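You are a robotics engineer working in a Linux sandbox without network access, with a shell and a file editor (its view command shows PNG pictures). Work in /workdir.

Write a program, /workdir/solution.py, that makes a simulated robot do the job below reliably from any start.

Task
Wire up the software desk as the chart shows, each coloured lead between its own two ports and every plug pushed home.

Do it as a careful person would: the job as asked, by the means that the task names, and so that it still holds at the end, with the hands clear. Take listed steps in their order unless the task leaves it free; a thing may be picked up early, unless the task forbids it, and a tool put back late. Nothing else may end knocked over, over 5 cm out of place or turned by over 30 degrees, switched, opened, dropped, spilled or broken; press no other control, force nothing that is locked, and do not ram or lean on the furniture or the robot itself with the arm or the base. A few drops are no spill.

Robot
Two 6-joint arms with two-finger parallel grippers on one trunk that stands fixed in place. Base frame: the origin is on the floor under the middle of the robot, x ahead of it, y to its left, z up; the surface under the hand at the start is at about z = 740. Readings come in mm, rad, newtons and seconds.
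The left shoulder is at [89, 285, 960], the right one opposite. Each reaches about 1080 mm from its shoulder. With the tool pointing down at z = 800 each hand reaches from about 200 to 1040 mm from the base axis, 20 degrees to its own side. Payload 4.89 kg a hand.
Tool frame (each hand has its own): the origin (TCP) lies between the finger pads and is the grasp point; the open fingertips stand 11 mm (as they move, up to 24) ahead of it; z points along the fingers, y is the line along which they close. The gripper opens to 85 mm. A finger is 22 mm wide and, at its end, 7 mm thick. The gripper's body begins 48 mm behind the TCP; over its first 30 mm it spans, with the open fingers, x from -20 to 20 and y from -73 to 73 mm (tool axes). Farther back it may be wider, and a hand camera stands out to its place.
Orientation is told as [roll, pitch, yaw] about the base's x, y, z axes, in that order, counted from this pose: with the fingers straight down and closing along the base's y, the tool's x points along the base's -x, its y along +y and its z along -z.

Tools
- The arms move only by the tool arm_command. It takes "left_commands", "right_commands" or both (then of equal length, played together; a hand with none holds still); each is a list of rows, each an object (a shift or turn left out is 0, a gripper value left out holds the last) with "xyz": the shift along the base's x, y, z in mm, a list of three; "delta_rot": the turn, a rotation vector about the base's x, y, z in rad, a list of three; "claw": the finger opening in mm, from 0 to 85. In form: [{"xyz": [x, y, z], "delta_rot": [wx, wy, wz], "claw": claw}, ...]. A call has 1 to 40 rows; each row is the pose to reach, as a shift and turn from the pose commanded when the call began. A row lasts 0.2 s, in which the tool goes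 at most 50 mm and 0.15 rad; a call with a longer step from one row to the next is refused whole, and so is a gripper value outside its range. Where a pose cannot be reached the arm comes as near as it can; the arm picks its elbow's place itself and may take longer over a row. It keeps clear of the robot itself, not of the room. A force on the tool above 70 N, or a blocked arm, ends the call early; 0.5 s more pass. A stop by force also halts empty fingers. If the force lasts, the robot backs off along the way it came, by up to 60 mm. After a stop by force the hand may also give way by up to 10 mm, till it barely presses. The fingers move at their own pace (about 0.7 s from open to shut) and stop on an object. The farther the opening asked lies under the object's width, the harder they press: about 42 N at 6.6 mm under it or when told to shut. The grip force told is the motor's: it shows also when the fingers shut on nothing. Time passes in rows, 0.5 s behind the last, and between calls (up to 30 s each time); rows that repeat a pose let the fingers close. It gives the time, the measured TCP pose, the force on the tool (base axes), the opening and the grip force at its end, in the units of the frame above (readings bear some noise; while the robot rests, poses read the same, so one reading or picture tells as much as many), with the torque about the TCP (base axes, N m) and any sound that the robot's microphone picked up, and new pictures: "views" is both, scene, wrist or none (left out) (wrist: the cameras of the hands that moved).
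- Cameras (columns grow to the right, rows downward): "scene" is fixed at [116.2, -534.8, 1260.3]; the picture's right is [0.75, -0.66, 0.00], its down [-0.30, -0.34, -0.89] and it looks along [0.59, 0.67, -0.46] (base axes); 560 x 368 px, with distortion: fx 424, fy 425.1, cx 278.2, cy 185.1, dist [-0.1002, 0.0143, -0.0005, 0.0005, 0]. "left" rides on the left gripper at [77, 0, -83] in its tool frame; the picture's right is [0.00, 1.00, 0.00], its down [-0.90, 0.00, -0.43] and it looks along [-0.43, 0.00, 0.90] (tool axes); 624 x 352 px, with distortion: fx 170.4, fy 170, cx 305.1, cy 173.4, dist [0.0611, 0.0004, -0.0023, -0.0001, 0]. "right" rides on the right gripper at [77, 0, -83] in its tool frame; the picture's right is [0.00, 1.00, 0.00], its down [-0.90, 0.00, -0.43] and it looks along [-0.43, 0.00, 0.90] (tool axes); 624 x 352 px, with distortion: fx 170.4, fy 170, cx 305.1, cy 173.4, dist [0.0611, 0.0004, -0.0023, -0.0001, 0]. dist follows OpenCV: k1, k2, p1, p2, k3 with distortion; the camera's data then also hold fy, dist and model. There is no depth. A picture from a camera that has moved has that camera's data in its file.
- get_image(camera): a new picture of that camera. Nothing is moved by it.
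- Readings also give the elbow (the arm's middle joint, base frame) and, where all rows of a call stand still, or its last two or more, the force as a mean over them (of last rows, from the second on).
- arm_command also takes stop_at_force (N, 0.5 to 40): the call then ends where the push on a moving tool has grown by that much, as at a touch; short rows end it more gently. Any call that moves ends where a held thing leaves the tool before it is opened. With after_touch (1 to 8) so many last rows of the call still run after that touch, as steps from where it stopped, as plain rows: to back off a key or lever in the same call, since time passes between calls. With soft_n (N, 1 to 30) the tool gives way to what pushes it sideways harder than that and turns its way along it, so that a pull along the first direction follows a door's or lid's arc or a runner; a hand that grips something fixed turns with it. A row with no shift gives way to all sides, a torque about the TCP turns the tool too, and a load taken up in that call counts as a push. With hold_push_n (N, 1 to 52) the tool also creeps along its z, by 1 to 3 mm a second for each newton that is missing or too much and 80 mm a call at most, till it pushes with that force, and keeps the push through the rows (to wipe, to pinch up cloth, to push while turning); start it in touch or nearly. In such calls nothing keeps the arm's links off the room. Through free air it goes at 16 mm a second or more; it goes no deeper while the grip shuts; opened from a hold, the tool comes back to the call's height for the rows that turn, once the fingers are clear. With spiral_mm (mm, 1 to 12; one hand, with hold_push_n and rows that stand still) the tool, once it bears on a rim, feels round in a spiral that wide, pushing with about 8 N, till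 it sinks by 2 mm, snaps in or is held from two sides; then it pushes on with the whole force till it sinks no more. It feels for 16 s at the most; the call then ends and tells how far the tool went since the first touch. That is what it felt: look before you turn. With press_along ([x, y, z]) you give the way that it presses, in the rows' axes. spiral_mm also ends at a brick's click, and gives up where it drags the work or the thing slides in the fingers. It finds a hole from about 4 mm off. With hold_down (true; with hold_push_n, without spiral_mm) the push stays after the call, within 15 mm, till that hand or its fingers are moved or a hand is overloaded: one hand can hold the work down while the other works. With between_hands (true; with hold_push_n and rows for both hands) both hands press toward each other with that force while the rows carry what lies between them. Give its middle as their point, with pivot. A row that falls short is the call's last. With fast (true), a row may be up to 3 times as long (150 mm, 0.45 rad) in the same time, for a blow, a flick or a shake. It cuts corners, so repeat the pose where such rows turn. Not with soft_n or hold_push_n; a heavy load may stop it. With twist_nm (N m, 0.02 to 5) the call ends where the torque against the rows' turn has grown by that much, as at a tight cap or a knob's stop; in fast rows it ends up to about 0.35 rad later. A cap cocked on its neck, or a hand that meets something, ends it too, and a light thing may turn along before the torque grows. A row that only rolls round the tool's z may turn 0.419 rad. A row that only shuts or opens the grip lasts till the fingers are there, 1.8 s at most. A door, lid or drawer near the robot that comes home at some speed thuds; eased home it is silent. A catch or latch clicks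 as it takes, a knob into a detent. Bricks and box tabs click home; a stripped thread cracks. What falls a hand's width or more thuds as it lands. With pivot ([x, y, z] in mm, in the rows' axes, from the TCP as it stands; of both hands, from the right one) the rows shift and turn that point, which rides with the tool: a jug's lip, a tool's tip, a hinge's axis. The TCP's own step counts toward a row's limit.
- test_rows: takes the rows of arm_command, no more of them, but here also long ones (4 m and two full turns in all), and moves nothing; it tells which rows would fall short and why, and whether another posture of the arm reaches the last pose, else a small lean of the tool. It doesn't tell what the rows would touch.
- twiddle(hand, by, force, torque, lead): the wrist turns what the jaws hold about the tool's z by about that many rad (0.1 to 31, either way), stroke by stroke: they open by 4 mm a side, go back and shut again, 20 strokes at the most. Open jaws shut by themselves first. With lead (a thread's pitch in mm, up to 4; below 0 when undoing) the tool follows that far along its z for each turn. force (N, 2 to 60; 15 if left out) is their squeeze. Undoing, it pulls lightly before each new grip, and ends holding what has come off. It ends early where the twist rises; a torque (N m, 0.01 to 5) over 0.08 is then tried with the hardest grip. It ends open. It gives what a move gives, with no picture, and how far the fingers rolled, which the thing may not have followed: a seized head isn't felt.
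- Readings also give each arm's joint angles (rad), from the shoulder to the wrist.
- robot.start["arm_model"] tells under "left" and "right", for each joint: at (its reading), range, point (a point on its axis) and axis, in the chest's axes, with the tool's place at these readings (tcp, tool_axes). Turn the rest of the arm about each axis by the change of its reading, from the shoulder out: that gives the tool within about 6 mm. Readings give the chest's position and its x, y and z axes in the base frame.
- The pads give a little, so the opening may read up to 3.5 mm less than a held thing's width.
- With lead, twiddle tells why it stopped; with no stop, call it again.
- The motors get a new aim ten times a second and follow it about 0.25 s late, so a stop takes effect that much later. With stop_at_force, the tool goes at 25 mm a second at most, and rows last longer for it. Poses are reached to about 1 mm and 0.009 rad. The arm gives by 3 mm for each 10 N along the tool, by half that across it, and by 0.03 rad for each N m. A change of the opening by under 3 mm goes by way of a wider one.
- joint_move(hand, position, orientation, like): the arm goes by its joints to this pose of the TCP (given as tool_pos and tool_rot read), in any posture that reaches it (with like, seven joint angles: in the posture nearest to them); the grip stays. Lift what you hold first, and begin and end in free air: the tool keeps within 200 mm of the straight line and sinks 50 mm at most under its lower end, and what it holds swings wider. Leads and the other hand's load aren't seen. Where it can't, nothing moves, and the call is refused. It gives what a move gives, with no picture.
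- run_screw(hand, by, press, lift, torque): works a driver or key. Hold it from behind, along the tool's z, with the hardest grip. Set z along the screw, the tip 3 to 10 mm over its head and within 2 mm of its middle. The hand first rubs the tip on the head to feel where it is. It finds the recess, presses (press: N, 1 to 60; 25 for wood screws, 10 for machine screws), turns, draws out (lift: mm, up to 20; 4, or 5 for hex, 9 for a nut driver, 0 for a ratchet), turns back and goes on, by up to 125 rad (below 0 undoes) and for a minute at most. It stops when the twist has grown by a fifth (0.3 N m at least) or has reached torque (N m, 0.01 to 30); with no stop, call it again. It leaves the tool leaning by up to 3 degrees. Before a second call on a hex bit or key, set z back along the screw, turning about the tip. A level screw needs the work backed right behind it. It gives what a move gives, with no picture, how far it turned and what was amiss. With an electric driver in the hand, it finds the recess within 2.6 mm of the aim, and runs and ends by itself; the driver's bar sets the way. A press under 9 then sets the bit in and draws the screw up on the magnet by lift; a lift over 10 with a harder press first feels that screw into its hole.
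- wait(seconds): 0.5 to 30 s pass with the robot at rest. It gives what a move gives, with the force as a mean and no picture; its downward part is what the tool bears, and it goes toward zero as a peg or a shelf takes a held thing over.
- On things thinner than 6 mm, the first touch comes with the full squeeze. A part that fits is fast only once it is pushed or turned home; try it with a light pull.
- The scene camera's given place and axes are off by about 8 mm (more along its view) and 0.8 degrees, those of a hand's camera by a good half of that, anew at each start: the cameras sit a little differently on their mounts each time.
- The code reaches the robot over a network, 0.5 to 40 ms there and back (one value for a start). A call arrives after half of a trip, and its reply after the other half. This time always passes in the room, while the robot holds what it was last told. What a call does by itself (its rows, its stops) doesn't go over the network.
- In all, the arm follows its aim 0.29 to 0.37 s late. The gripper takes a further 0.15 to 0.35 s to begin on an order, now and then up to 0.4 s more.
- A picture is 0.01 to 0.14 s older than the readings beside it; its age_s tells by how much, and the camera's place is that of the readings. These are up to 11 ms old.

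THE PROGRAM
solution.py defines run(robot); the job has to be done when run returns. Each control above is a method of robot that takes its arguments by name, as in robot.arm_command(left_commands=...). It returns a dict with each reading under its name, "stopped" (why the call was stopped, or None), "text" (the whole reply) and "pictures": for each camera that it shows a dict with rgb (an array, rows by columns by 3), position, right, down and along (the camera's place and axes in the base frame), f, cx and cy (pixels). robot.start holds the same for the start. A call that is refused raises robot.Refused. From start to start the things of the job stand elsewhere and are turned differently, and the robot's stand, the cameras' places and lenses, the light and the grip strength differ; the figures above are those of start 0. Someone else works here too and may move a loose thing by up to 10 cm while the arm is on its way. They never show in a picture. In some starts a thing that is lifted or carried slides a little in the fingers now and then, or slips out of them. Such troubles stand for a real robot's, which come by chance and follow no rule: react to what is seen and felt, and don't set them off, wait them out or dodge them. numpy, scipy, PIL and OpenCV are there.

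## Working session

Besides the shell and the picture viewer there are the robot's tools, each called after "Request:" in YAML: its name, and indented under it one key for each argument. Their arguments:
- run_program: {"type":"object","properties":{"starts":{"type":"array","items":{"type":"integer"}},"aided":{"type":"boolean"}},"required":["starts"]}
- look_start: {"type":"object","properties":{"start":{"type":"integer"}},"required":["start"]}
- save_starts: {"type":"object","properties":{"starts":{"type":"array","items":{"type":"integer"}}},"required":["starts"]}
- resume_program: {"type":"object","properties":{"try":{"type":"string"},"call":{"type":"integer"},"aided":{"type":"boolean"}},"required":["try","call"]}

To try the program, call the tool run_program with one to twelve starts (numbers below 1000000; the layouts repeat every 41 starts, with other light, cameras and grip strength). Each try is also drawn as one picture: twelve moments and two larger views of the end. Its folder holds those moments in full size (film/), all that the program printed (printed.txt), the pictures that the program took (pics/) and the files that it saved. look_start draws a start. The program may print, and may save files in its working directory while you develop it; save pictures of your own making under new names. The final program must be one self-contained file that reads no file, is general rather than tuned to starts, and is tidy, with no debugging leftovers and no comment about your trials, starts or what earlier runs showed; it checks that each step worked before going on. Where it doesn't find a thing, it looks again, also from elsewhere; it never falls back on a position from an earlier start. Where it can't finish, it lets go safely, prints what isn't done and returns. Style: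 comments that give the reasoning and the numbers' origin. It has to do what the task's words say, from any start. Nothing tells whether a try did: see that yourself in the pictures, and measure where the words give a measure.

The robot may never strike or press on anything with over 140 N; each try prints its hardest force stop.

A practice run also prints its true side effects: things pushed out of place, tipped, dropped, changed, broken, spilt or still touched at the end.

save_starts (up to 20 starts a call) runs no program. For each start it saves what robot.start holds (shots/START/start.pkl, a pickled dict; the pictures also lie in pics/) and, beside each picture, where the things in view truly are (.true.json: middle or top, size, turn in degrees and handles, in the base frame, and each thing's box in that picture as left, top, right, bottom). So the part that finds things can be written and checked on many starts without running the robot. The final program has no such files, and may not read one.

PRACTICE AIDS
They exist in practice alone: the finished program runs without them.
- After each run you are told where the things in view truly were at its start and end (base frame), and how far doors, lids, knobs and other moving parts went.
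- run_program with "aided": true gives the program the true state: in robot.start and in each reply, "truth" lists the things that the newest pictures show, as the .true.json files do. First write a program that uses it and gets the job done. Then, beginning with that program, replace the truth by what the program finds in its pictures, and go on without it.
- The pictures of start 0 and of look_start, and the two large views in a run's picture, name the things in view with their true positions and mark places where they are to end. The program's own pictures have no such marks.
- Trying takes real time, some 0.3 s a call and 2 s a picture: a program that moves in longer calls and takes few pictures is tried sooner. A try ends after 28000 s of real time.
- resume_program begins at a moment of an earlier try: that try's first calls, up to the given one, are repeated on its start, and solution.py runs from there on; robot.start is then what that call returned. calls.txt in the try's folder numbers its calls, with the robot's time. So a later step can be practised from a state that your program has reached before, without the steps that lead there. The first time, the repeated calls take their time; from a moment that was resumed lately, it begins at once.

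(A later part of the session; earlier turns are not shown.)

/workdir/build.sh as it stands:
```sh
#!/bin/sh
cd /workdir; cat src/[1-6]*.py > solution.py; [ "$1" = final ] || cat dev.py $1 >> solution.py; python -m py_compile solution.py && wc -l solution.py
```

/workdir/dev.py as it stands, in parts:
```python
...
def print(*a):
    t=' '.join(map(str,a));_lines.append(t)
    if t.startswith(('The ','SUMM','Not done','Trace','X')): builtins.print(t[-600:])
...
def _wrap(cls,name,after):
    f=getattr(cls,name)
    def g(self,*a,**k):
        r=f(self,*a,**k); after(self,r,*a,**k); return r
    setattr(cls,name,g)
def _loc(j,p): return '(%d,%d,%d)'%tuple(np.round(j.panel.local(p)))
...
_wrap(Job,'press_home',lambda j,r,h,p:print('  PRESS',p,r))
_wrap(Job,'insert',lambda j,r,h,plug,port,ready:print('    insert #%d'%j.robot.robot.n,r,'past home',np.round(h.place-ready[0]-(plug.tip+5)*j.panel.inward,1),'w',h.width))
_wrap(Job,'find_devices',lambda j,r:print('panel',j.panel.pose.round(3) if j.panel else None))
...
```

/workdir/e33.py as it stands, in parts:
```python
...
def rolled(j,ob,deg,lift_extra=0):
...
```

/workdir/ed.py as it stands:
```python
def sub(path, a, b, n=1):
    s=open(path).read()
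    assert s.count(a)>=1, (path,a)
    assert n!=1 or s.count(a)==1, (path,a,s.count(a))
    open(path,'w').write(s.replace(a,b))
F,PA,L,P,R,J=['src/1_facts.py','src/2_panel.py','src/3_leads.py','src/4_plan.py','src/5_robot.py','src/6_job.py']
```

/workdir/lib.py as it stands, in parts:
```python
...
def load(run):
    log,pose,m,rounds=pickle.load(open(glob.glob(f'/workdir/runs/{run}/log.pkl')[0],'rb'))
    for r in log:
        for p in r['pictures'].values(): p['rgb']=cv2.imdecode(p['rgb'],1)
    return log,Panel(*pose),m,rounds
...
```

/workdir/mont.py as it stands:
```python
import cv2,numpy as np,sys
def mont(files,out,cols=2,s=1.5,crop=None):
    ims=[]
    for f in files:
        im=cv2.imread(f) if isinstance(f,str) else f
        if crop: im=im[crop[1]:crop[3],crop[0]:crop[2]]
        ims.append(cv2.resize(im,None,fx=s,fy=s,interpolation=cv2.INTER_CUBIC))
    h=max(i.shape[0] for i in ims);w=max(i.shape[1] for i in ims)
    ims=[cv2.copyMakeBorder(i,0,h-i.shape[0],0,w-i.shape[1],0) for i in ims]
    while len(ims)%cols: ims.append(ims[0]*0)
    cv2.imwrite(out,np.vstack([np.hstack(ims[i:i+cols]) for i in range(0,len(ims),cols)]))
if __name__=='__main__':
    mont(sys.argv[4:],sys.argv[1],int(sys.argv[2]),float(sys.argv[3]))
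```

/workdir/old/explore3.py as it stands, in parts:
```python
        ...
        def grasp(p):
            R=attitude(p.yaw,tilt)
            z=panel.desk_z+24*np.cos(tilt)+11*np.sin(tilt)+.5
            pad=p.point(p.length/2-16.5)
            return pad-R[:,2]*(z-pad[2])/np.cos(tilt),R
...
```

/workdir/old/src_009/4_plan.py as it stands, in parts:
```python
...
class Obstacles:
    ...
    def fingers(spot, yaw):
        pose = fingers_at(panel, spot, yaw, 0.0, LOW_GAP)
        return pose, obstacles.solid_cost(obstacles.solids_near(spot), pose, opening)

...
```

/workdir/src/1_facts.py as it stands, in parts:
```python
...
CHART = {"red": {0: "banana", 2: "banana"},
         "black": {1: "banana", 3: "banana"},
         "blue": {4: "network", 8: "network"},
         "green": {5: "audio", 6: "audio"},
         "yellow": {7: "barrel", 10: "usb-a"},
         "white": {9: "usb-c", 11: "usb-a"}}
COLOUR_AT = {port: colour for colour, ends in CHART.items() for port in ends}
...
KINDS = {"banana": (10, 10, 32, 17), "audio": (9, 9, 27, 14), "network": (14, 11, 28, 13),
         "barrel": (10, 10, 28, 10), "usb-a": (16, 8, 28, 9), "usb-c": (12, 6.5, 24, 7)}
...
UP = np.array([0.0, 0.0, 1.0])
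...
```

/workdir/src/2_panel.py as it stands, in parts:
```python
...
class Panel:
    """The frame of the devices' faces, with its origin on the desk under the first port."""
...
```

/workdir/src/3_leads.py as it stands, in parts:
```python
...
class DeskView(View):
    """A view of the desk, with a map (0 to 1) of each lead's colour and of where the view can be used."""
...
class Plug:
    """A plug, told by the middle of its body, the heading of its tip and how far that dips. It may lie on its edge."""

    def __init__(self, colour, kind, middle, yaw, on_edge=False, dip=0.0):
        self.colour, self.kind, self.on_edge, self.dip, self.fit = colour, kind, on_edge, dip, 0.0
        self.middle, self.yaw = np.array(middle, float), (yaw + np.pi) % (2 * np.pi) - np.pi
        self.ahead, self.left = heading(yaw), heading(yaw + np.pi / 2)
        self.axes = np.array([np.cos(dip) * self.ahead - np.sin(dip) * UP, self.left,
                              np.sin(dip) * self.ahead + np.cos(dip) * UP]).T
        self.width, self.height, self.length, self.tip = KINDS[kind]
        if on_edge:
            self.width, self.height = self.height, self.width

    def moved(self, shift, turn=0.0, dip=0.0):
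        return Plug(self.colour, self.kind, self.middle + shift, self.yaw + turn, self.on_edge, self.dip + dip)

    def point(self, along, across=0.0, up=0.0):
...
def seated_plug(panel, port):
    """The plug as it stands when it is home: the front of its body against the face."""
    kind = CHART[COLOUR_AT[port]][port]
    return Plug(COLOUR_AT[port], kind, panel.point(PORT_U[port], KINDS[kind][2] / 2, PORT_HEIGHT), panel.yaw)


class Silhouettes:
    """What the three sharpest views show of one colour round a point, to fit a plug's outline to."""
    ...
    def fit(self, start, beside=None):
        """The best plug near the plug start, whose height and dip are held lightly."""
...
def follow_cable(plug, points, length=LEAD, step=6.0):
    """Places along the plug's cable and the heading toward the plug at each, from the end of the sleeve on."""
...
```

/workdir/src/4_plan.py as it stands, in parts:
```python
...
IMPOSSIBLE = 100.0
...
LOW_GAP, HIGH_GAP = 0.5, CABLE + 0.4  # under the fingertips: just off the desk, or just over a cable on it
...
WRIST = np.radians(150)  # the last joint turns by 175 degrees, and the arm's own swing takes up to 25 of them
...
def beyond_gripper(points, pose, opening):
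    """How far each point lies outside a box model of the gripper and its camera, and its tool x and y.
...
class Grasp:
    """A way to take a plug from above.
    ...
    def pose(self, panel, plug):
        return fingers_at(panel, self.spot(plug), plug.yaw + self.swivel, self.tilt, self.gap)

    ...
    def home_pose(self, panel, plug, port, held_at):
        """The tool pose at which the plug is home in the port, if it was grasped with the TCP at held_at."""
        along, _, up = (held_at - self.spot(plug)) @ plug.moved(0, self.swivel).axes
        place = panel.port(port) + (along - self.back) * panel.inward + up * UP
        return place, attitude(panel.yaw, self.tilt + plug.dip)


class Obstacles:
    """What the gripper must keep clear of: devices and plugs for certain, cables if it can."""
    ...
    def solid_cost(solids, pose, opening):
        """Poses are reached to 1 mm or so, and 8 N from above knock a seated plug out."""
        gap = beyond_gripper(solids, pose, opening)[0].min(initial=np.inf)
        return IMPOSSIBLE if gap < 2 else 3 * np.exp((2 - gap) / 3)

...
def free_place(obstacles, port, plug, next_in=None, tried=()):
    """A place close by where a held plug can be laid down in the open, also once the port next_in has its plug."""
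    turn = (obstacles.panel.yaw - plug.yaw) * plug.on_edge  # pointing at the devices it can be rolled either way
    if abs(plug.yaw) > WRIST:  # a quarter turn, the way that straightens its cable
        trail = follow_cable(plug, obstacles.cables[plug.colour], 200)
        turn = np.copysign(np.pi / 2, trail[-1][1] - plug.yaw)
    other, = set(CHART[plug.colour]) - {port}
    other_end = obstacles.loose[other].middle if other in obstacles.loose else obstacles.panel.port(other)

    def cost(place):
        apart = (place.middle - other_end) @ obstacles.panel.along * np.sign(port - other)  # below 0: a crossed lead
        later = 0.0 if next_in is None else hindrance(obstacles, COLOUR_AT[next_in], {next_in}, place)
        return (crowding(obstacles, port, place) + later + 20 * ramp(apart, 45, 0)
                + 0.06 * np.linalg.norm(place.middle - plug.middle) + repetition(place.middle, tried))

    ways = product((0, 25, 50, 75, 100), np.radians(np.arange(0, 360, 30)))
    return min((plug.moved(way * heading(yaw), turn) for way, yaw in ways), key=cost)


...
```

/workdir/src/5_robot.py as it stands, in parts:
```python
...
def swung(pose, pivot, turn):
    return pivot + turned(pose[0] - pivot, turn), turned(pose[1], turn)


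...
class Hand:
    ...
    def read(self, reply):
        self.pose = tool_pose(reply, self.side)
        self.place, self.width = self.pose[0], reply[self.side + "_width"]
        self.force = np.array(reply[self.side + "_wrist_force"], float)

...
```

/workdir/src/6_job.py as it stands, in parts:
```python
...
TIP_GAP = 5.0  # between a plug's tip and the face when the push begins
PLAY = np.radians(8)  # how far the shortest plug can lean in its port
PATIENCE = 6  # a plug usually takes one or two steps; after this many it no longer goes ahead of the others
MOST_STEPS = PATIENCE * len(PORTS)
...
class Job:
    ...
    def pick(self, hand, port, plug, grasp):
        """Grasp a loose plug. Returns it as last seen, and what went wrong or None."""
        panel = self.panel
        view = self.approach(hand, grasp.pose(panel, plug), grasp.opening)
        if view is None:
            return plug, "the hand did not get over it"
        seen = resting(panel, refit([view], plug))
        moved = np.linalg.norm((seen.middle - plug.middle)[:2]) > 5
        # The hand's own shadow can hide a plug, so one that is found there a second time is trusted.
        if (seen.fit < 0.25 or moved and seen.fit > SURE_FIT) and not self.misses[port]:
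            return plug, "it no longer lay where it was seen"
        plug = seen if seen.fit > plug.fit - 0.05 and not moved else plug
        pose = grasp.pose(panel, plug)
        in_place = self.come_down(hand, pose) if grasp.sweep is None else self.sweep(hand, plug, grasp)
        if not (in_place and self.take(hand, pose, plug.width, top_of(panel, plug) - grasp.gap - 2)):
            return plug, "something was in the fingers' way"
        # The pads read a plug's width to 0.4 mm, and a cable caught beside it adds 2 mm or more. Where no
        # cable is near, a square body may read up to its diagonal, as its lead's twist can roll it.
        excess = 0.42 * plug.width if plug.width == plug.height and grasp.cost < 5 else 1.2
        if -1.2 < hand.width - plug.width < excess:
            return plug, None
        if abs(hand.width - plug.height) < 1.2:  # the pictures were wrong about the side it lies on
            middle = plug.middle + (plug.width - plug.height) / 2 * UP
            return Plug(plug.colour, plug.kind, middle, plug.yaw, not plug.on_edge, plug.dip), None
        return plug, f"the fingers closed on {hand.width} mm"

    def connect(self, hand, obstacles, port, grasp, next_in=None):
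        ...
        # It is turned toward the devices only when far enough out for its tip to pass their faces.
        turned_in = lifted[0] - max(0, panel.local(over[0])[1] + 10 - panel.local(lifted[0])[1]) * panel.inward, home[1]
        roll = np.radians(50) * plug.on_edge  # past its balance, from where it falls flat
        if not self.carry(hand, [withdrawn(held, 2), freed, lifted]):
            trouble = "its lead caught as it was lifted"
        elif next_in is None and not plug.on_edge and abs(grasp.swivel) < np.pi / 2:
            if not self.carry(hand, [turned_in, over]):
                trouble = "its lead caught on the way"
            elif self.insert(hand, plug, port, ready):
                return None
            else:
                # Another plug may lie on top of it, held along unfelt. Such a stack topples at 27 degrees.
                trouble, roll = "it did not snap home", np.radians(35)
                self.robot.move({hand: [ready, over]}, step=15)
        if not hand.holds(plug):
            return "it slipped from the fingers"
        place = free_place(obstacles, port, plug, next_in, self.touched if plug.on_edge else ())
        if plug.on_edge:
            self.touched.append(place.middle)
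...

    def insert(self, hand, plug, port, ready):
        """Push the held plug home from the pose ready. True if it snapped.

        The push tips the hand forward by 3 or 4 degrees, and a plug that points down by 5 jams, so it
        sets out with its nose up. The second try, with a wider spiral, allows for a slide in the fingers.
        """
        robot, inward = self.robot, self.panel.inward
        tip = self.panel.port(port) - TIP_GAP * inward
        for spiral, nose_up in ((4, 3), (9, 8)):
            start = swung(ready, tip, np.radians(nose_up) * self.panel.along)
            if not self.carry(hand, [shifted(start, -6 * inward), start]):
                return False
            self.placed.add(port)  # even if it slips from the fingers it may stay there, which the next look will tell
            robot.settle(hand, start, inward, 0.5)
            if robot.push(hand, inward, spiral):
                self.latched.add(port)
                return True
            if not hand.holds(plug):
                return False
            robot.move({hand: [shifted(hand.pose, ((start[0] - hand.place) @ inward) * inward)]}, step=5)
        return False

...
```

```bash
cd /workdir && cp -r src old/src_041 && python - <<'E'
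exec(open('ed.py').read())
sub(L,'''    """A plug, told by the middle of its body, the heading of its tip and how far that dips. It may lie on its edge."""

    def __init__(self, colour, kind, middle, yaw, on_edge=False, dip=0.0):
        self.colour, self.kind, self.on_edge, self.dip, self.fit = colour, kind, on_edge, dip, 0.0
''','''    """A plug, told by the middle of its body, the heading of its tip and how far that dips.

    It may lie on its edge, or be canted about its length.
    """

    def __init__(self, colour, kind, middle, yaw, on_edge=False, dip=0.0, cant=0.0):
        self.colour, self.kind, self.on_edge, self.dip, self.cant, self.fit = colour, kind, on_edge, dip, cant, 0.0
''')
sub(L,'''        self.axes = np.array([np.cos(dip) * self.ahead - np.sin(dip) * UP, self.left,
                              np.sin(dip) * self.ahead + np.cos(dip) * UP]).T
''','''        top = np.sin(dip) * self.ahead + np.cos(dip) * UP
        self.axes = np.array([np.cos(dip) * self.ahead - np.sin(dip) * UP, np.cos(cant) * self.left + np.sin(cant) * top,
                              np.cos(cant) * top - np.sin(cant) * self.left]).T
''')
sub(L,'''    def moved(self, shift, turn=0.0, dip=0.0):
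        return Plug(self.colour, self.kind, self.middle + shift, self.yaw + turn, self.on_edge, self.dip + dip)
''','''    def moved(self, shift, turn=0.0, dip=0.0, cant=0.0):
        return Plug(self.colour, self.kind, self.middle + shift, self.yaw + turn, self.on_edge,
                    self.dip + dip, self.cant + cant)
''')
E
cat > t23.py <<'E'
exec(open('lib.py').read())
for run in sys.argv[1:]:
    log,P,m,rounds=load(run)
    txt=open(glob.glob(f'runs/{run}/dev.txt')[0]).read().split('\n'); port=None
    for l in txt:
        a=re.match(r'  (connect|ASIDE for \d+:) (\d+) \w+ (\w+)',l)
        if a: port,side=int(a[2]),a[3]
        if l.startswith('#'): port=None
        a=re.match(r'    take #(\d+) True.* w ([\d.]+)',l)
        if a and port in (4,8,9,10,11):
            n=k=int(a[1])
            while list(log[k-1]['pictures'])!=[side]: k-=1
            rd=[r for r in rounds if r[0]<n][-1]
            plug=Plug(*rd[2][port]); v=DeskView(log[k-1],side,P,m[side])
            s=Silhouettes([v],plug.colour,plug.middle); p=s.fit(plug)
            cs=np.arange(-40,41,8); f=np.array([s.fit(p.moved(0,cant=np.radians(c))).fit for c in cs])
            print(run[-8:],n,port,'w',a[2],'E'*plug.on_edge,'cant',cs[f.argmax()],'fit %.2f gain %.3f'%(f.max(),f.max()-f[5]),end=' | ')
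    print()
E
OMP_NUM_THREADS=1 python t23.py 041_start279 | sed 's/start279 //g' > /tmp/a.txt & OMP_NUM_THREADS=1 python t23.py $(ls runs | grep -E '^02[56]') | sed -E 's/_?start[0-9]+ [0-9]+ //g;s/cant //g;s/fit //g;s/gain //g' > /tmp/b.txt; wait; cat /tmp/a.txt /tmp/b.txt
```

```text
42 8 w 14.0  cant -8 fit 0.96 gain 0.001 | 73 10 w 16.0  cant -8 fit 0.95 gain 0.006 | 86 10 w 16.1  cant -8 fit 0.95 gain 0.007 | 99 10 w 16.0  cant -8 fit 0.96 gain 0.004 | 126 10 w 16.0  cant 16 fit 0.95 gain 0.006 | 172 4 w 13.7  cant 8 fit 0.94 gain 0.002 | 201 4 w 14.1  cant -8 fit 0.95 gain 0.001 | 233 11 w 16.2  cant -8 fit 0.93 gain 0.000 | 275 9 w 11.9  cant 0 fit 0.91 gain 0.000 | 289 9 w 12.5  cant -40 fit 0.92 gain 0.011 | 306 4 w 14.2  cant 0 fit 0.93 gain 0.000 | 322 9 w 12.0  cant 24 fit 0.49 gain 0.114 | 335 9 w 11.9  cant -40 fit 0.91 gain 0.006 | 350 9 w 11.9  cant -40 fit 0.92 gain 0.013 | 381 8 w 15.3  cant 8 fit 0.94 gain 0.004 | 392 8 w 15.3  cant 8 fit 0.95 gain 0.005 | 416 9 w 7.1  cant -40 fit 0.88 gain 0.035 | 434 4 w 13.9  cant 8 fit 0.93 gain 0.002 | 450 4 w 14.2  cant 8 fit 0.95 gain 0.007 | 468 8 w 14.0  cant -8 fit 0.95 gain 0.001 | 481 8 w 14.0  cant 0 fit 0.96 gain 0.000 | 512 8 w 14.9  cant 0 fit 0.91 gain 0.000 | 526 8 w 14.9  cant -16 fit 0.94 gain 0.016 | 540 9 w 12.0  cant 40 fit 0.82 gain 0.025 | 557 8 w 11.4  cant 0 fit 0.86 gain 0.000 | 573 8 w 14.6  cant 8 fit 0.80 gain 0.014 | 602 10 w 16.9  cant -32 fit 0.93 gain 0.013 | 627 8 w 15.5  cant 16 fit 0.81 gain 0.008 | 638 8 w 15.3  cant -40 fit 0.83 gain 0.021 | 648 10 w 16.5  cant 24 fit 0.95 gain 0.027 | 671 10 w 16.1  cant 24 fit 0.93 gain 0.022 | 694 10 w 0.0  cant 24 fit 0.95 gain 0.026 | 718 10 w 16.8  cant 24 fit 0.95 gain 0.019 | 743 10 w 16.7  cant 24 fit 0.95 gain 0.028 | 769 10 w 16.4  cant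 24 fit 0.95 gain 0.029 | 795 10 w 16.9  cant 24 fit 0.95 gain 0.029 | 819 10 w 16.3  cant 24 fit 0.95 gain 0.030 | 845 10 w 16.0  cant 24 fit 0.95 gain 0.029 | 868 8 w 15.2  cant -8 fit 0.80 gain 0.009 | 889 8 w 14.7  cant 40 fit 0.83 gain 0.023 | 912 10 w 16.5  cant 16 fit 0.94 gain 0.005 | 929 11 w 15.9  cant -8 fit 0.91 gain 0.001 | 943 11 w 16.1  cant 8 fit 0.95 gain 0.001 | 958 11 w 16.2  cant 32 fit 0.83 gain 0.012 | 971 11 w 15.9  cant -8 fit 0.92 gain 0.003 | 1003 8 w 15.4  cant 40 fit 0.87 gain 0.032 | 1014 8 w 14.9  cant 40 fit 0.88 gain 0.043 | 1048 8 w 0.0  cant 16 fit 0.86 gain 0.017 | 1061 8 w 15.7  cant 16 fit 0.85 gain 0.012 | 1073 8 w 15.7  cant 8 fit 0.85 gain 0.013 | 1086 8 w 15.6  cant 8 fit 0.84 gain 0.006 | 1097 8 w 15.5  cant 8 fit 0.85 gain 0.010 | 1110 8 w 14.3  cant 8 fit 0.86 gain 0.011 | 1126 8 w 15.7  cant 8 fit 0.86 gain 0.010 | 1136 8 w 14.9  cant -8 fit 0.87 gain 0.011 | 1153 8 w 15.4  cant -40 fit 0.82 gain 0.018 | 1163 8 w 15.6  cant -24 fit 0.83 gain 0.019 | 1174 8 w 15.5  cant 16 fit 0.82 gain 0.017 | 
9 w 11.9  0 0.94 0.000 | 10 w 15.9  -24 0.95 0.011 | 8 w 14.3  0 0.95 0.000 | 8 w 9.5  0 0.95 0.000 | 8 w 14.3  0 -0.01 0.000 | 8 w 12.2  40 -0.00 0.000 | 8 w 16.1  -40 -0.15 0.000 | 
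10 w 15.9  -16 0.94 0.007 | 
9 w 11.8  0 0.94 0.000 | 10 w 16.0  -8 0.95 0.003 | 11 w 16.2  0 0.92 0.000 | 
9 w 12.3  -40 0.93 0.003 | 10 w 16.0  -16 0.94 0.011 | 8 w 14.3  8 0.96 0.001 | 8 w 9.2  8 -0.15 0.000 | 8 w 13.7  -40 -0.15 0.000 | 8 w 11.9  -40 -0.15 0.000 | 8 w 16.0  -40 -0.15 0.000 | 
9 w 12.1  40 0.69 0.021 | 10 w 16.4  -16 0.94 0.010 | 11 w 16.2  40 0.85 0.006 | 
10 w 15.8  -8 0.95 0.008 | 9 w 11.9  8 0.92 0.000 | 8 w 13.9  0 0.96 0.000 | 8 w 9.3  24 -0.00 0.000 | 8 w 14.0  32 -0.01 0.005 | 8 w 12.1  -16 -0.01 0.000 | 8 w 15.8  -40 -0.15 0.000 | 
Traceback (most recent call last):
  File "/workdir/t23.py", line 3, in <module>
    log,P,m,rounds=load(run)
                   ~~~~^^^^^
  File "<string>", line 20, in load
IndexError: list index out of range
```

```bash
cd /workdir; md5sum solution.py old/solution_027.py; ls old | tail -5; diff -r src old/src_027 | head -120; nproc; ls runs | tail -4
```

```text
d6cde120dc961da6c2a9d7dd7adb0d6d  solution.py
d6cde120dc961da6c2a9d7dd7adb0d6d  old/solution_027.py
t5.py
t6.py
t7.py
t8.py
t9.py
diff -r src/3_leads.py old/src_027/3_leads.py
67c67
<     """A plug, told by the middle of its body, the heading of its tip and how far that dips.
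---
>     """A plug, told by the middle of its body, the heading of its tip and how far that dips. It may lie on its edge."""
69,73c69,70
<     It may lie on its edge, or be canted about its length.
<     """
< 
<     def __init__(self, colour, kind, middle, yaw, on_edge=False, dip=0.0, cant=0.0):
<         self.colour, self.kind, self.on_edge, self.dip, self.cant, self.fit = colour, kind, on_edge, dip, cant, 0.0
---
>     def __init__(self, colour, kind, middle, yaw, on_edge=False, dip=0.0):
>         self.colour, self.kind, self.on_edge, self.dip, self.fit = colour, kind, on_edge, dip, 0.0
76,78c73,74
<         top = np.sin(dip) * self.ahead + np.cos(dip) * UP
<         self.axes = np.array([np.cos(dip) * self.ahead - np.sin(dip) * UP, np.cos(cant) * self.left + np.sin(cant) * top,
<                               np.cos(cant) * top - np.sin(cant) * self.left]).T
---
>         self.axes = np.array([np.cos(dip) * self.ahead - np.sin(dip) * UP, self.left,
>                               np.sin(dip) * self.ahead + np.cos(dip) * UP]).T
83,85c79,80
<     def moved(self, shift, turn=0.0, dip=0.0, cant=0.0):
<         return Plug(self.colour, self.kind, self.middle + shift, self.yaw + turn, self.on_edge,
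<                     self.dip + dip, self.cant + cant)
---
>     def moved(self, shift, turn=0.0, dip=0.0):
>         return Plug(self.colour, self.kind, self.middle + shift, self.yaw + turn, self.on_edge, self.dip + dip)
diff -r src/4_plan.py old/src_027/4_plan.py
111,120d110
<     def leaning_cost(self, pose, opening):
<         """The cost of a hand that leans sideways. Its wrist can't feel what it touches, and so counts most.
< 
<         By the arm model the wrist is 242 mm behind the TCP, and its joints reach 180 mm to the side. Tall things
<         stand on the desk to the left, a board in line with the faces on the right, the chart 160 mm behind them.
<         """
<         u, out, _ = self.panel.local(pose[0] - 242 * pose[1][:, 2])
<         too_far = max(0, DESK_U[0] + 180 - u, (60 if u + 180 > DESK_U[1] else -20) - out)
<         return too_far + self.solid_cost(self.fixed, pose, opening) + 0.004 * abs(u - np.mean(DESK_U))
< 
323,328c313
< def repetition(spot, tried):
<     """The cost of trying again at a spot what has been tried at these places."""
<     return sum(8 * ramp(np.linalg.norm(spot - place), 25, 10) for place in tried)
< 
< 
< def free_place(obstacles, port, plug, next_in=None, tried=()):
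---
> def free_place(obstacles, port, plug, next_in=None):
330c315
<     turn = (obstacles.panel.yaw - plug.yaw) * plug.on_edge  # pointing at the devices it can be rolled either way
---
>     turn = 0.0
341c326
<                 + 0.06 * np.linalg.norm(place.middle - plug.middle) + repetition(place.middle, tried))
---
>                 + 0.06 * np.linalg.norm(place.middle - plug.middle))
364c349,350
<                 + 0.4 * max(0, overreach(side, spot, 0)) + 0.02 * length + repetition(spot, tried))
---
>                 + 0.4 * max(0, overreach(side, spot, 0)) + 0.02 * length
>                 + sum(8 * ramp(np.linalg.norm(spot - place), 25, 10) for place in tried))
diff -r src/6_job.py old/src_027/6_job.py
40,41c40
<         self.rolled = dict.fromkeys(COLOUR_AT, 0.0)  # how the plug was rolled when it was last laid down
<         self.touched = []  # where leads were towed, parted or rolled, so that what didn't help isn't repeated
---
>         self.touched = []  # where leads were towed or parted, so that what didn't help isn't repeated
253,256c252
<         place = free_place(obstacles, port, plug, next_in, self.touched if plug.on_edge else ())
<         if plug.on_edge:
<             self.touched.append(place.middle)
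<         self.lay_down(hand, obstacles, port, plug, held, place, roll)
---
>         self.lay_down(hand, obstacles, plug, held, free_place(obstacles, port, plug, next_in), roll)
281c277
<     def lay_down(self, hand, obstacles, port, plug, held, place, roll=0.0):
---
>     def lay_down(self, hand, obstacles, plug, held, place, roll=0.0):
285,286c281
<         the hand leans to the side that keeps it off the devices and over this desk. A twist in the cable
<         may set a plug on its edge again, so such a one is rolled the other way than before, if there is room.
---
>         the hand leans to the side that keeps it off the devices and over this desk.
291,295c286,289
<         middle = place.middle + lift * UP
<         poses = {way: swung((middle + arm, axes), middle, way * place.ahead) for way in (roll, -roll)}
<         self.rolled[port] = min(poses, key=lambda way: obstacles.leaning_cost(poses[way], plug.width + 26)
<                                 + DETOUR * (plug.on_edge and way * self.rolled[port] > 0))
<         pose = poses[self.rolled[port]]
---
>         poses = [(place.middle + lift * UP + turned(arm, lean), turned(axes, lean))
>                  for lean in (roll * place.ahead, -roll * place.ahead)]
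>         pose = min(poses, key=lambda pose: obstacles.solid_cost(obstacles.fixed, pose, plug.width + 26)
>                    + 0.01 * abs(self.panel.local(withdrawn(pose, 100)[0])[0] - np.mean(DESK_U)))
380c374
<         self.lay_down(hand, obstacles, port, plug, held, free_place(obstacles, port, lying))
---
>         self.lay_down(hand, obstacles, plug, held, free_place(obstacles, port, lying))
2
039_start279
039_start320
040_start238
041_start279
```

```bash
cd /workdir && cp old/src_027/3_leads.py src/3_leads.py && grep -n -A22 '^def follow_cable' src/3_leads.py && python - <<'E'
exec(open('ed.py').read())
sub(P,'''    """A place close by where a held plug can be laid down in the open, also once the port next_in has its plug."""
    turn = (obstacles.panel.yaw - plug.yaw) * plug.on_edge  # pointing at the devices it can be rolled either way
    if abs(plug.yaw) > WRIST:  # a quarter turn, the way that straightens its cable
        trail = follow_cable(plug, obstacles.cables[plug.colour], 200)
        turn = np.copysign(np.pi / 2, trail[-1][1] - plug.yaw)
''','''    """A place close by where a held plug can be laid down in the open, also once the port next_in has its plug.

    One that would not lie flat at the places tried goes elsewhere, with less of a kink in its cable.
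    """
    cable, turn = obstacles.cables[plug.colour], 0.0
    if abs(plug.yaw) > WRIST:  # a quarter turn, the way that straightens its cable
        turn = np.copysign(np.pi / 2, follow_cable(plug, cable, 200)[-1][1] - plug.yaw)
    elif tried:
        turn = np.clip(follow_cable(plug, cable, 100)[-1][1] - plug.yaw, -np.pi / 4, np.pi / 4)
''')
sub(J,'''        place = free_place(obstacles, port, plug, next_in, self.touched if plug.on_edge else ())
        if plug.on_edge:
            self.touched.append(place.middle)
''','''        rolled_in_vain = roll and self.rolled[port]
        if rolled_in_vain:
            self.touched.append(plug.middle)
        place = free_place(obstacles, port, plug, next_in, self.touched if rolled_in_vain else ())
''')
sub(J,'''            elif self.insert(hand, plug, port, ready):
                return None
''','''            elif self.insert(hand, plug, port, ready, self.cants(obstacles, plug, port, home)):
                return None
''')
sub(J,'''    def insert(self, hand, plug, port, ready):
        """Push the held plug home from the pose ready. True if it snapped.

        The push tips the hand forward by 3 or 4 degrees, and a plug that points down by 5 jams, so it
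        sets out with its nose up. The second try, with a wider spiral, allows for a slide in the fingers.
        """
        robot, inward = self.robot, self.panel.inward
        tip = self.panel.port(port) - TIP_GAP * inward
        for spiral, nose_up in ((4, 3), (9, 8)):
            start = swung(ready, tip, np.radians(nose_up) * self.panel.along)
''','''    def cants(self, obstacles, plug, port, home):
        """The turns about its length that are worth a try for a flat plug that has given trouble, if there is room."""
        ways = (CANT, -CANT) if self.rolled[port] and plug.width != plug.height else ()
        poses = {way: swung(home, self.panel.port(port), way * self.panel.inward) for way in ways}
        return [way for way in ways if obstacles.solid_cost(obstacles.fixed, poses[way], plug.width) < IMPOSSIBLE]

    def insert(self, hand, plug, port, ready, cants=()):
        """Push the held plug home from the pose ready, if need be turned by the cants. True if it snapped.

        The push tips the hand forward by 3 or 4 degrees, and a plug that points down by 5 jams, so it
        sets out with its nose up. The last try, with a wider spiral, allows for a slide in the fingers.
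        """
        robot, inward = self.robot, self.panel.inward
        tip = self.panel.port(port) - TIP_GAP * inward
        for spiral, nose_up, cant in [(4, 3, cant) for cant in (0, *cants)] + [(9, 8, 0)]:
            start = swung(swung(ready, tip, cant * inward), tip, np.radians(nose_up) * self.panel.along)
''')
sub(J,'''PATIENCE = 6 ''','''CANT = np.radians(25)  # a kinked cable can prop a flat plug up by this much, and the pads then hold it so
PATIENCE = 6 ''')
sub(J,'''        # cable is near, a square body may read up to its diagonal, as its lead's twist can roll it.
        excess = 0.42 * plug.width if plug.width == plug.height and grasp.cost < 5 else 1.2
        if -1.2 < hand.width - plug.width < excess:
            return plug, None
        if abs(hand.width - plug.height) < 1.2:  # the pictures were wrong about the side it lies on
            middle = plug.middle + (plug.width - plug.height) / 2 * UP
            return Plug(plug.colour, plug.kind, middle, plug.yaw, not plug.on_edge, plug.dip), None
        return plug, f"the fingers closed on {hand.width} mm"
''','''        # cable is near, a body may read up to its diagonal, as its lead's twist can roll it.
        broad, thin = KINDS[plug.kind][:2]
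        flat = broad - 1.2 < hand.width < (np.hypot(broad, thin) + 0.1 if grasp.cost < 5 else broad + 1.2)
        if not flat and abs(hand.width - thin) >= 1.2:
            return plug, f"the fingers closed on {hand.width} mm"
        if flat == plug.on_edge and broad != thin:  # the pictures were wrong about the side it lies on
            middle = plug.middle + (plug.width - plug.height) / 2 * UP
            plug = Plug(plug.colour, plug.kind, middle, plug.yaw, not flat, plug.dip)
        return plug, None
''')
E
cat > inj6.py <<'E'

# flat plugs: refused on purpose twice (second ends only), then offered canted before straight
MOST_STEPS=24
_ref={4:2,8:2,9:2,10:2,11:2}
_ins=Job.insert
def _insert(j,hand,plug,port,ready,cants=()):
    other,=set(CHART[plug.colour])-{port}
    if plug.width==plug.height or other not in j.placed or _ref[port]<0: return _ins(j,hand,plug,port,ready,cants)
    _ref[port]-=1
    if _ref[port]>=0: return False
    ways=list(cants)+[c*.55 for c in cants[:1]]+[0.0]
    push=j.robot.push; seq=[None]+ways+['wide']
    def p(hand,d,s):
        w=seq.pop(0)
        if w is None: return False
        r=push(hand,d,s); print('X offer',port,w if w=='wide' else round(np.degrees(w)),r,'w',hand.width,'pops',j.robot.heard.count('pop')); return r
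    j.robot.push=p
    try: return _ins(j,hand,plug,port,ready,ways)
    finally: del j.robot.push
Job.insert=_insert
_wrap(Job,'lay_down',lambda j,r,h,o,port,plug,held,place,roll=0:roll and print('  lay #%d'%j.robot.robot.n,port,_loc(j,plug.middle),'yaw %d'%np.degrees(plug.yaw),'->',_loc(j,place.middle),'yaw %d roll %d'%(np.degrees(place.yaw),round(np.degrees(j.rolled[port])))))
_run2=run
def run(robot):
    _run2(robot)
    raise SystemExit('experiment build: ends here on purpose')
E
sed -i "s/lambda j,r,h,plug,port,ready:print/lambda j,r,h,plug,port,ready,cants=():print/" dev.py
sed -i "s/raise SystemExit/raise RuntimeError/" inj6.py
./build.sh inj6.py; cat > t24.py <<'E'
exec(open('lib.py').read())
P=Panel(830,387,740,0)
for port in (4,8,9,10,11):
    ob=Obstacles(P,set(COLOUR_AT)-{port},{},{})
    pl=seated_plug(P,port); pl=pl.moved((pl.height/2-32)*UP-80*P.inward)
    row=[]
    for back,tilt in ((16.5,10),(16.5,15),(19.5,5),(22.5,10)):
        g=Grasp(back,np.radians(tilt),LOW_GAP,0,pl.width); home=g.home_pose(P,pl,port,g.pose(P,pl)[0])
        row.append([round(float(beyond_gripper(ob.fixed,swung(home,P.port(port),w*P.inward),pl.width)[0].min()),1) for w in (0,CANT,-CANT)])
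    print(port,row)
E
python t24.py
```

```text
321:def follow_cable(plug, points, length=LEAD, step=6.0):
322-    """Places along the plug's cable and the heading toward the plug at each, from the end of the sleeve on."""
323-    place, yaw, unseen = plug.point(-plug.length / 2 - SLEEVE), plug.yaw, 0
324-    trail = [(place, yaw)]
325-    for _ in range(int(length / step)):
326-        q = points - place
327-        back, aside = -q @ heading(yaw), q @ heading(yaw + np.pi / 2)
328-        # The cable goes on within a cone of about 27 degrees, and at much the same height.
329-        ahead = (back > step / 2) & (back < 2.5 * step) & (abs(aside) < 3 + 0.5 * back)
330-        ahead &= abs(q[:, 2]) < 10 + 2 * unseen
331-        unseen = 0 if ahead.sum() > 2 else unseen + 1
332-        if unseen > 5:  # it may be hidden or blurred over a plug's length
333-            break
334-        if not unseen:
335-            yaw -= np.arctan2(aside[ahead].mean(), back[ahead].mean())
336-            place = place + 0.5 * np.median(q[ahead, 2]) * UP
337-        place = place - step * heading(yaw)
338-        if not unseen:
339-            trail.append((place, yaw))
340-    return trail
341-
342-
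343-def mend_cables(cables, plugs):
1780 solution.py
4 [[4.9, -3.4, 3.3], [4.4, 4.5, 4.5], [7.1, -9.6, 2.8], [9.9, 2.8, 9.5]]
8 [[4.6, 3.4, -3.3], [5.2, 4.4, 4.4], [3.7, 2.8, -9.6], [9.7, 9.4, 2.9]]
9 [[5.3, 3.8, -3.0], [5.2, 4.9, 4.8], [7.2, 3.0, -9.5], [10.5, 9.9, 3.2]]
10 [[5.0, 3.7, 3.9], [5.2, 4.7, 4.8], [6.8, 2.9, 2.9], [10.5, 9.7, 9.7]]
11 [[5.0, 4.7, 3.7], [5.2, 4.8, 4.7], [6.8, 6.8, 2.9], [10.5, 9.8, 9.7]]
```

Request:
run_program:
  starts: [205,206,207,208]
  aided: true

```text
start 205: the program crashed; ended at 1114 s after 369 calls; force stops 0; side effects: none; picture: runs/042_start205/film.png
truly, at the start (base frame, mm): red patch lead middle [548.0, 211.0, 743.0]; red banana plug middle [673.0, 229.0, 745.0], turned -92.0 degrees; red banana plug middle [671.0, 185.0, 745.0], turned -92.0 degrees; black patch lead middle [603.0, 356.0, 743.0]; black banana plug middle [728.0, 365.0, 745.0], turned -96.0 degrees; black banana plug middle [723.0, 322.0, 745.0], turned -96.0 degrees; blue patch lead middle [587.0, -9.0, 743.0]; blue network plug middle [700.0, 41.0, 745.0], turned -76.0 degrees; blue network plug middle [710.0, -2.0, 745.0], turned -76.0 degrees; green patch lead middle [568.0, 136.0, 742.0]; green audio plug middle [692.0, 141.0, 744.0], turned -98.0 degrees; green audio plug middle [686.0, 97.0, 744.0], turned -98.0 degrees; yellow patch lead middle [567.0, -236.0, 742.0]; yellow barrel plug middle [682.0, -210.0, 745.0], turned -86.0 degrees; yellow usb plug middle [691.0, -246.0, 744.0], turned -93.0 degrees; white patch lead middle [642.0, -130.0, 742.0]
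truly, at the end (base frame, mm): red patch lead middle [653.0, 273.0, 757.0]; red banana plug middle [772.0, 337.0, 772.0], turned -90.0 degrees; red banana plug middle [772.0, 223.0, 772.0], turned -90.0 degrees; black patch lead middle [655.0, 253.0, 756.0]; black banana plug middle [772.0, 291.0, 772.0], turned -90.0 degrees; black banana plug middle [772.0, 179.0, 772.0], turned -90.0 degrees; blue patch lead middle [665.0, 28.0, 757.0]; blue network plug middle [773.0, 135.0, 772.0], turned -90.0 degrees; blue network plug middle [773.0, -80.0, 772.0], turned -90.0 degrees; green patch lead middle [653.0, 59.0, 756.0]; green audio plug middle [773.0, 91.0, 772.0], turned -90.0 degrees; green audio plug middle [773.0, 29.0, 772.0], turned -90.0 degrees; yellow patch lead middle [666.0, -124.0, 758.0]; yellow barrel plug middle [770.0, -16.0, 772.0], turned -88.0 degrees; yellow usb plug middle [767.0, -195.0, 771.0], turned -82.0 degrees; white patch lead middle [651.0, -118.0, 763.0]
The yellow plug for hub 1: it did not snap home.
The yellow plug for hub 1: it did not snap home.
X offer 10 25 False w 15.8 pops 0
X offer 10 -25 False w 15.8 pops 0
X offer 10 14 False w 15.8 pops 0
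X offer 10 0 True w 15.8 pops 0
The white plug for hub 2: it did not snap home.
The blue plug for flasher SERVICE: it did not snap home.
The blue plug for flasher SERVICE: it did not snap home.
X offer 8 25 False w 13.8 pops 0
X offer 8 -25 False w 13.8 pops 0
X offer 8 14 False w 13.8 pops 0
X offer 8 0 True w 13.8 pops 0
The white plug for hub 2: the fingers closed on 0.0 mm.
The white plug for hub 2: it did not snap home.
Not done: white to hub 2.
SUMMARY seated 11 tries {8: 4, 10: 3, 11: 4} tows 4 pops 0 clock 1114 real 1481 cpu 79
Traceback (most recent call last):
  File "solution.py", line 1780, in run
    raise RuntimeError('experiment build: ends here on purpose')
RuntimeError: experiment build: ends here on purpose

start 206: the program crashed; ended at 1192 s after 367 calls; force stops 0; side effects: none; picture: runs/042_start206/film.png
truly, at the start (base frame, mm): red patch lead middle [679.0, 123.0, 743.0]; red banana plug middle [805.0, 117.0, 745.0], turned -103.0 degrees; red banana plug middle [795.0, 74.0, 745.0], turned -103.0 degrees; black patch lead middle [680.0, 311.0, 743.0]; black banana plug middle [803.0, 286.0, 745.0], turned -111.0 degrees; black banana plug middle [787.0, 245.0, 745.0], turned -111.0 degrees; blue patch lead middle [578.0, -79.0, 744.0]; blue network plug middle [689.0, -27.0, 745.0], turned -75.0 degrees; blue network plug middle [702.0, -69.0, 746.0], turned -77.0 degrees; green patch lead middle [608.0, 38.0, 742.0]; green audio plug middle [731.0, 54.0, 744.0], turned -93.0 degrees; green audio plug middle [729.0, 11.0, 744.0], turned -93.0 degrees; yellow patch lead middle [563.0, -220.0, 742.0]; yellow barrel plug middle [685.0, -233.0, 745.0], turned -106.0 degrees; yellow usb plug middle [672.0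, -275.0, 744.0], turned -106.0 degrees; white patch lead middle [681.0, -116.0, 742.0]
truly, at the end (base frame, mm): red patch lead middle [702.0, 232.0, 757.0]; red banana plug middle [822.0, 287.0, 772.0], turned -90.0 degrees; red banana plug middle [822.0, 173.0, 772.0], turned -90.0 degrees; black patch lead middle [702.0, 186.0, 757.0]; black banana plug middle [822.0, 241.0, 772.0], turned -90.0 degrees; black banana plug middle [822.0, 129.0, 772.0], turned -90.0 degrees; blue patch lead middle [714.0, -21.0, 759.0]; blue network plug middle [823.0, 85.0, 772.0], turned -90.0 degrees; blue network plug middle [823.0, -130.0, 772.0], turned -90.0 degrees; green patch lead middle [703.0, 9.0, 756.0]; green audio plug middle [823.0, 41.0, 772.0], turned -90.0 degrees; green audio plug middle [823.0, -21.0, 772.0], turned -90.0 degrees; yellow patch lead middle [710.0, -152.0, 756.0]; yellow barrel plug middle [821.0, -65.0, 772.0], turned -90.0 degrees; yellow usb plug middle [820.0, -243.0, 773.0], turned -91.0 degrees; white patch lead middle [705.0, -233.0, 755.0]
The yellow plug for hub 1: it did not snap home.
The white plug for flasher POWER: it did not snap home.
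The white plug for flasher POWER: it did not snap home.
X offer 9 25 False w 11.8 pops 0
X offer 9 14 True w 11.8 pops 0
The yellow plug for hub 1: it did not snap home.
X offer 10 25 False w 16.2 pops 0
X offer 10 -25 False w 16.2 pops 0
X offer 10 14 False w 16.2 pops 0
X offer 10 0 False w 16.2 pops 0
X offer 10 wide False w 16.2 pops 0
The yellow plug for hub 1: it did not snap home.
The blue plug for flasher SERVICE: it did not snap home.
The blue plug for flasher SERVICE: it did not snap home.
X offer 8 25 False w 14.1 pops 0
X offer 8 -25 False w 14.1 pops 0
X offer 8 14 False w 14.1 pops 0
X offer 8 0 True w 14.1 pops 0
SUMMARY seated 12 tries {3: 2, 8: 3, 10: 4, 9: 3} tows 4 pops 0 clock 1192 real 1535 cpu 72
Traceback (most recent call last):
  File "solution.py", line 1780, in run
    raise RuntimeError('experiment build: ends here on purpose')
RuntimeError: experiment build: ends here on purpose

start 207: the program crashed; ended at 1280 s after 381 calls; force stops 0; side effects: none; picture: runs/042_start207/film.png
truly, at the start (base frame, mm): red patch lead middle [676.0, 90.0, 743.0]; red banana plug middle [789.0, 145.0, 745.0], turned -74.0 degrees; red banana plug middle [801.0, 102.0, 745.0], turned -74.0 degrees; black patch lead middle [577.0, 163.0, 743.0]; black banana plug middle [680.0, 235.0, 745.0], turned -65.0 degrees; black banana plug middle [699.0, 195.0, 745.0], turned -65.0 degrees; blue patch lead middle [658.0, -65.0, 745.0]; blue network plug middle [781.0, -84.0, 745.0], turned -107.0 degrees; blue network plug middle [766.0, -126.0, 745.0], turned -109.0 degrees; green patch lead middle [621.0, -9.0, 744.0]; green audio plug middle [735.0, 39.0, 745.0], turned -77.0 degrees; green audio plug middle [744.0, -4.0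, 745.0], turned -81.0 degrees; yellow patch lead middle [575.0, -338.0, 742.0]; yellow barrel plug middle [689.0, -294.0, 745.0], turned -79.0 degrees; yellow usb plug middle [696.0, -337.0, 744.0], turned -79.0 degrees; white patch lead middle [548.0, -44.0, 744.0]
truly, at the end (base frame, mm): red patch lead middle [705.0, 162.0, 756.0]; red banana plug middle [822.0, 237.0, 772.0], turned -90.0 degrees; red banana plug middle [822.0, 123.0, 772.0], turned -90.0 degrees; black patch lead middle [703.0, 142.0, 758.0]; black banana plug middle [822.0, 191.0, 772.0], turned -90.0 degrees; black banana plug middle [822.0, 79.0, 772.0], turned -90.0 degrees; blue patch lead middle [733.0, -100.0, 771.0]; blue network plug middle [822.0, 35.0, 772.0], turned -89.0 degrees; blue network plug middle [823.0, -180.0, 772.0], turned -90.0 degrees; green patch lead middle [730.0, -97.0, 765.0]; green audio plug middle [823.0, -9.0, 772.0], turned -90.0 degrees; green audio plug middle [823.0, -71.0, 772.0], turned -90.0 degrees; yellow patch lead middle [712.0, -212.0, 757.0]; yellow barrel plug middle [821.0, -115.0, 772.0], turned -90.0 degrees; yellow usb plug middle [820.0, -292.0, 772.0], turned -92.0 degrees; white patch lead middle [720.0, -241.0, 761.0]
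The blue plug for flasher SERVICE: it did not snap home.
The blue plug for flasher SERVICE: it did not snap home.
X offer 8 25 False w 13.9 pops 0
X offer 8 -25 False w 13.9 pops 0
X offer 8 14 False w 13.9 pops 0
X offer 8 0 True w 13.9 pops 0
The yellow plug for hub 1: it did not snap home.
The yellow plug for hub 1: it did not snap home.
X offer 10 25 False w 16.0 pops 0
X offer 10 -25 False w 16.0 pops 0
X offer 10 14 False w 16.0 pops 0
X offer 10 0 True w 16.0 pops 0
The white plug for flasher POWER: it did not snap home.
The white plug for flasher POWER: it did not snap home.
X offer 9 25 False w 12.0 pops 0
X offer 9 -25 False w 12.0 pops 0
X offer 9 14 False w 12.0 pops 0
X offer 9 0 True w 12.0 pops 0
SUMMARY seated 12 tries {8: 3, 10: 3, 9: 5} tows 5 pops 0 clock 1280 real 1720 cpu 75
Traceback (most recent call last):
  File "solution.py", line 1780, in run
    raise RuntimeError('experiment build: ends here on purpose')
RuntimeError: experiment build: ends here on purpose

start 208: the program crashed; ended at 1415 s after 449 calls; force stops 0; side effects: none; picture: runs/042_start208/film.png
truly, at the start (base frame, mm): red patch lead middle [633.0, 115.0, 743.0]; red banana plug middle [756.0, 142.0, 745.0], turned -88.0 degrees; red banana plug middle [757.0, 98.0, 745.0], turned -87.0 degrees; black patch lead middle [703.0, 223.0, 743.0]; black banana plug middle [810.0, 288.0, 745.0], turned -68.0 degrees; black banana plug middle [826.0, 248.0, 745.0], turned -68.0 degrees; blue patch lead middle [634.0, -69.0, 744.0]; blue network plug middle [752.0, -26.0, 745.0], turned -76.0 degrees; blue network plug middle [755.0, -67.0, 745.0], turned -82.0 degrees; green patch lead middle [711.0, 73.0, 742.0]; green audio plug middle [836.0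, 90.0, 744.0], turned -115.0 degrees; green audio plug middle [818.0, 50.0, 744.0], turned -115.0 degrees; yellow patch lead middle [678.0, -204.0, 742.0]; yellow barrel plug middle [801.0, -225.0, 745.0], turned -119.0 degrees; yellow usb plug middle [779.0, -263.0, 744.0], turned -119.0 degrees; white patch lead middle [609.0, -129.0, 743.0]
truly, at the end (base frame, mm): red patch lead middle [753.0, 223.0, 758.0]; red banana plug middle [872.0, 287.0, 772.0], turned -90.0 degrees; red banana plug middle [872.0, 173.0, 772.0], turned -90.0 degrees; black patch lead middle [755.0, 202.0, 756.0]; black banana plug middle [872.0, 241.0, 772.0], turned -90.0 degrees; black banana plug middle [872.0, 129.0, 772.0], turned -90.0 degrees; blue patch lead middle [764.0, -26.0, 757.0]; blue network plug middle [872.0, 85.0, 772.0], turned -89.0 degrees; blue network plug middle [873.0, -130.0, 772.0], turned -90.0 degrees; green patch lead middle [763.0, -25.0, 756.0]; green audio plug middle [873.0, 41.0, 772.0], turned -90.0 degrees; green audio plug middle [873.0, -21.0, 772.0], turned -90.0 degrees; yellow patch lead middle [764.0, -174.0, 760.0]; yellow barrel plug middle [871.0, -65.0, 772.0], turned -90.0 degrees; yellow usb plug middle [870.0, -243.0, 772.0], turned -90.0 degrees; white patch lead middle [759.0, -219.0, 765.0]
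The yellow plug for hub 1: it did not snap home.
The blue plug for tester SERVICE: it did not snap home.
The blue plug for tester SERVICE: it did not snap home.
X offer 4 25 False w 14.1 pops 0
X offer 4 -25 False w 14.1 pops 0
X offer 4 14 False w 14.1 pops 0
X offer 4 0 True w 14.1 pops 0
The yellow plug for hub 1: it did not snap home.
X offer 10 25 False w 15.9 pops 0
X offer 10 -25 False w 15.9 pops 0
X offer 10 14 False w 15.9 pops 0
X offer 10 0 True w 15.9 pops 0
The white plug for flasher POWER: it did not snap home.
The white plug for flasher POWER: it did not snap home.
X offer 9 25 False w 12.1 pops 0
X offer 9 -25 False w 12.0 pops 0
X offer 9 14 False w 12.0 pops 0
X offer 9 0 False w 12.0 pops 0
X offer 9 wide False w 12.0 pops 0
The white plug for flasher POWER: it did not snap home.
The white plug for flasher POWER: it no longer lay where it was seen.
SUMMARY seated 12 tries {4: 3, 10: 3, 9: 9} tows 6 pops 0 clock 1414 real 1797 cpu 90
Traceback (most recent call last):
  File "solution.py", line 1780, in run
    raise RuntimeError('experiment build: ends here on purpose')
RuntimeError: experiment build: ends here on purpose
```

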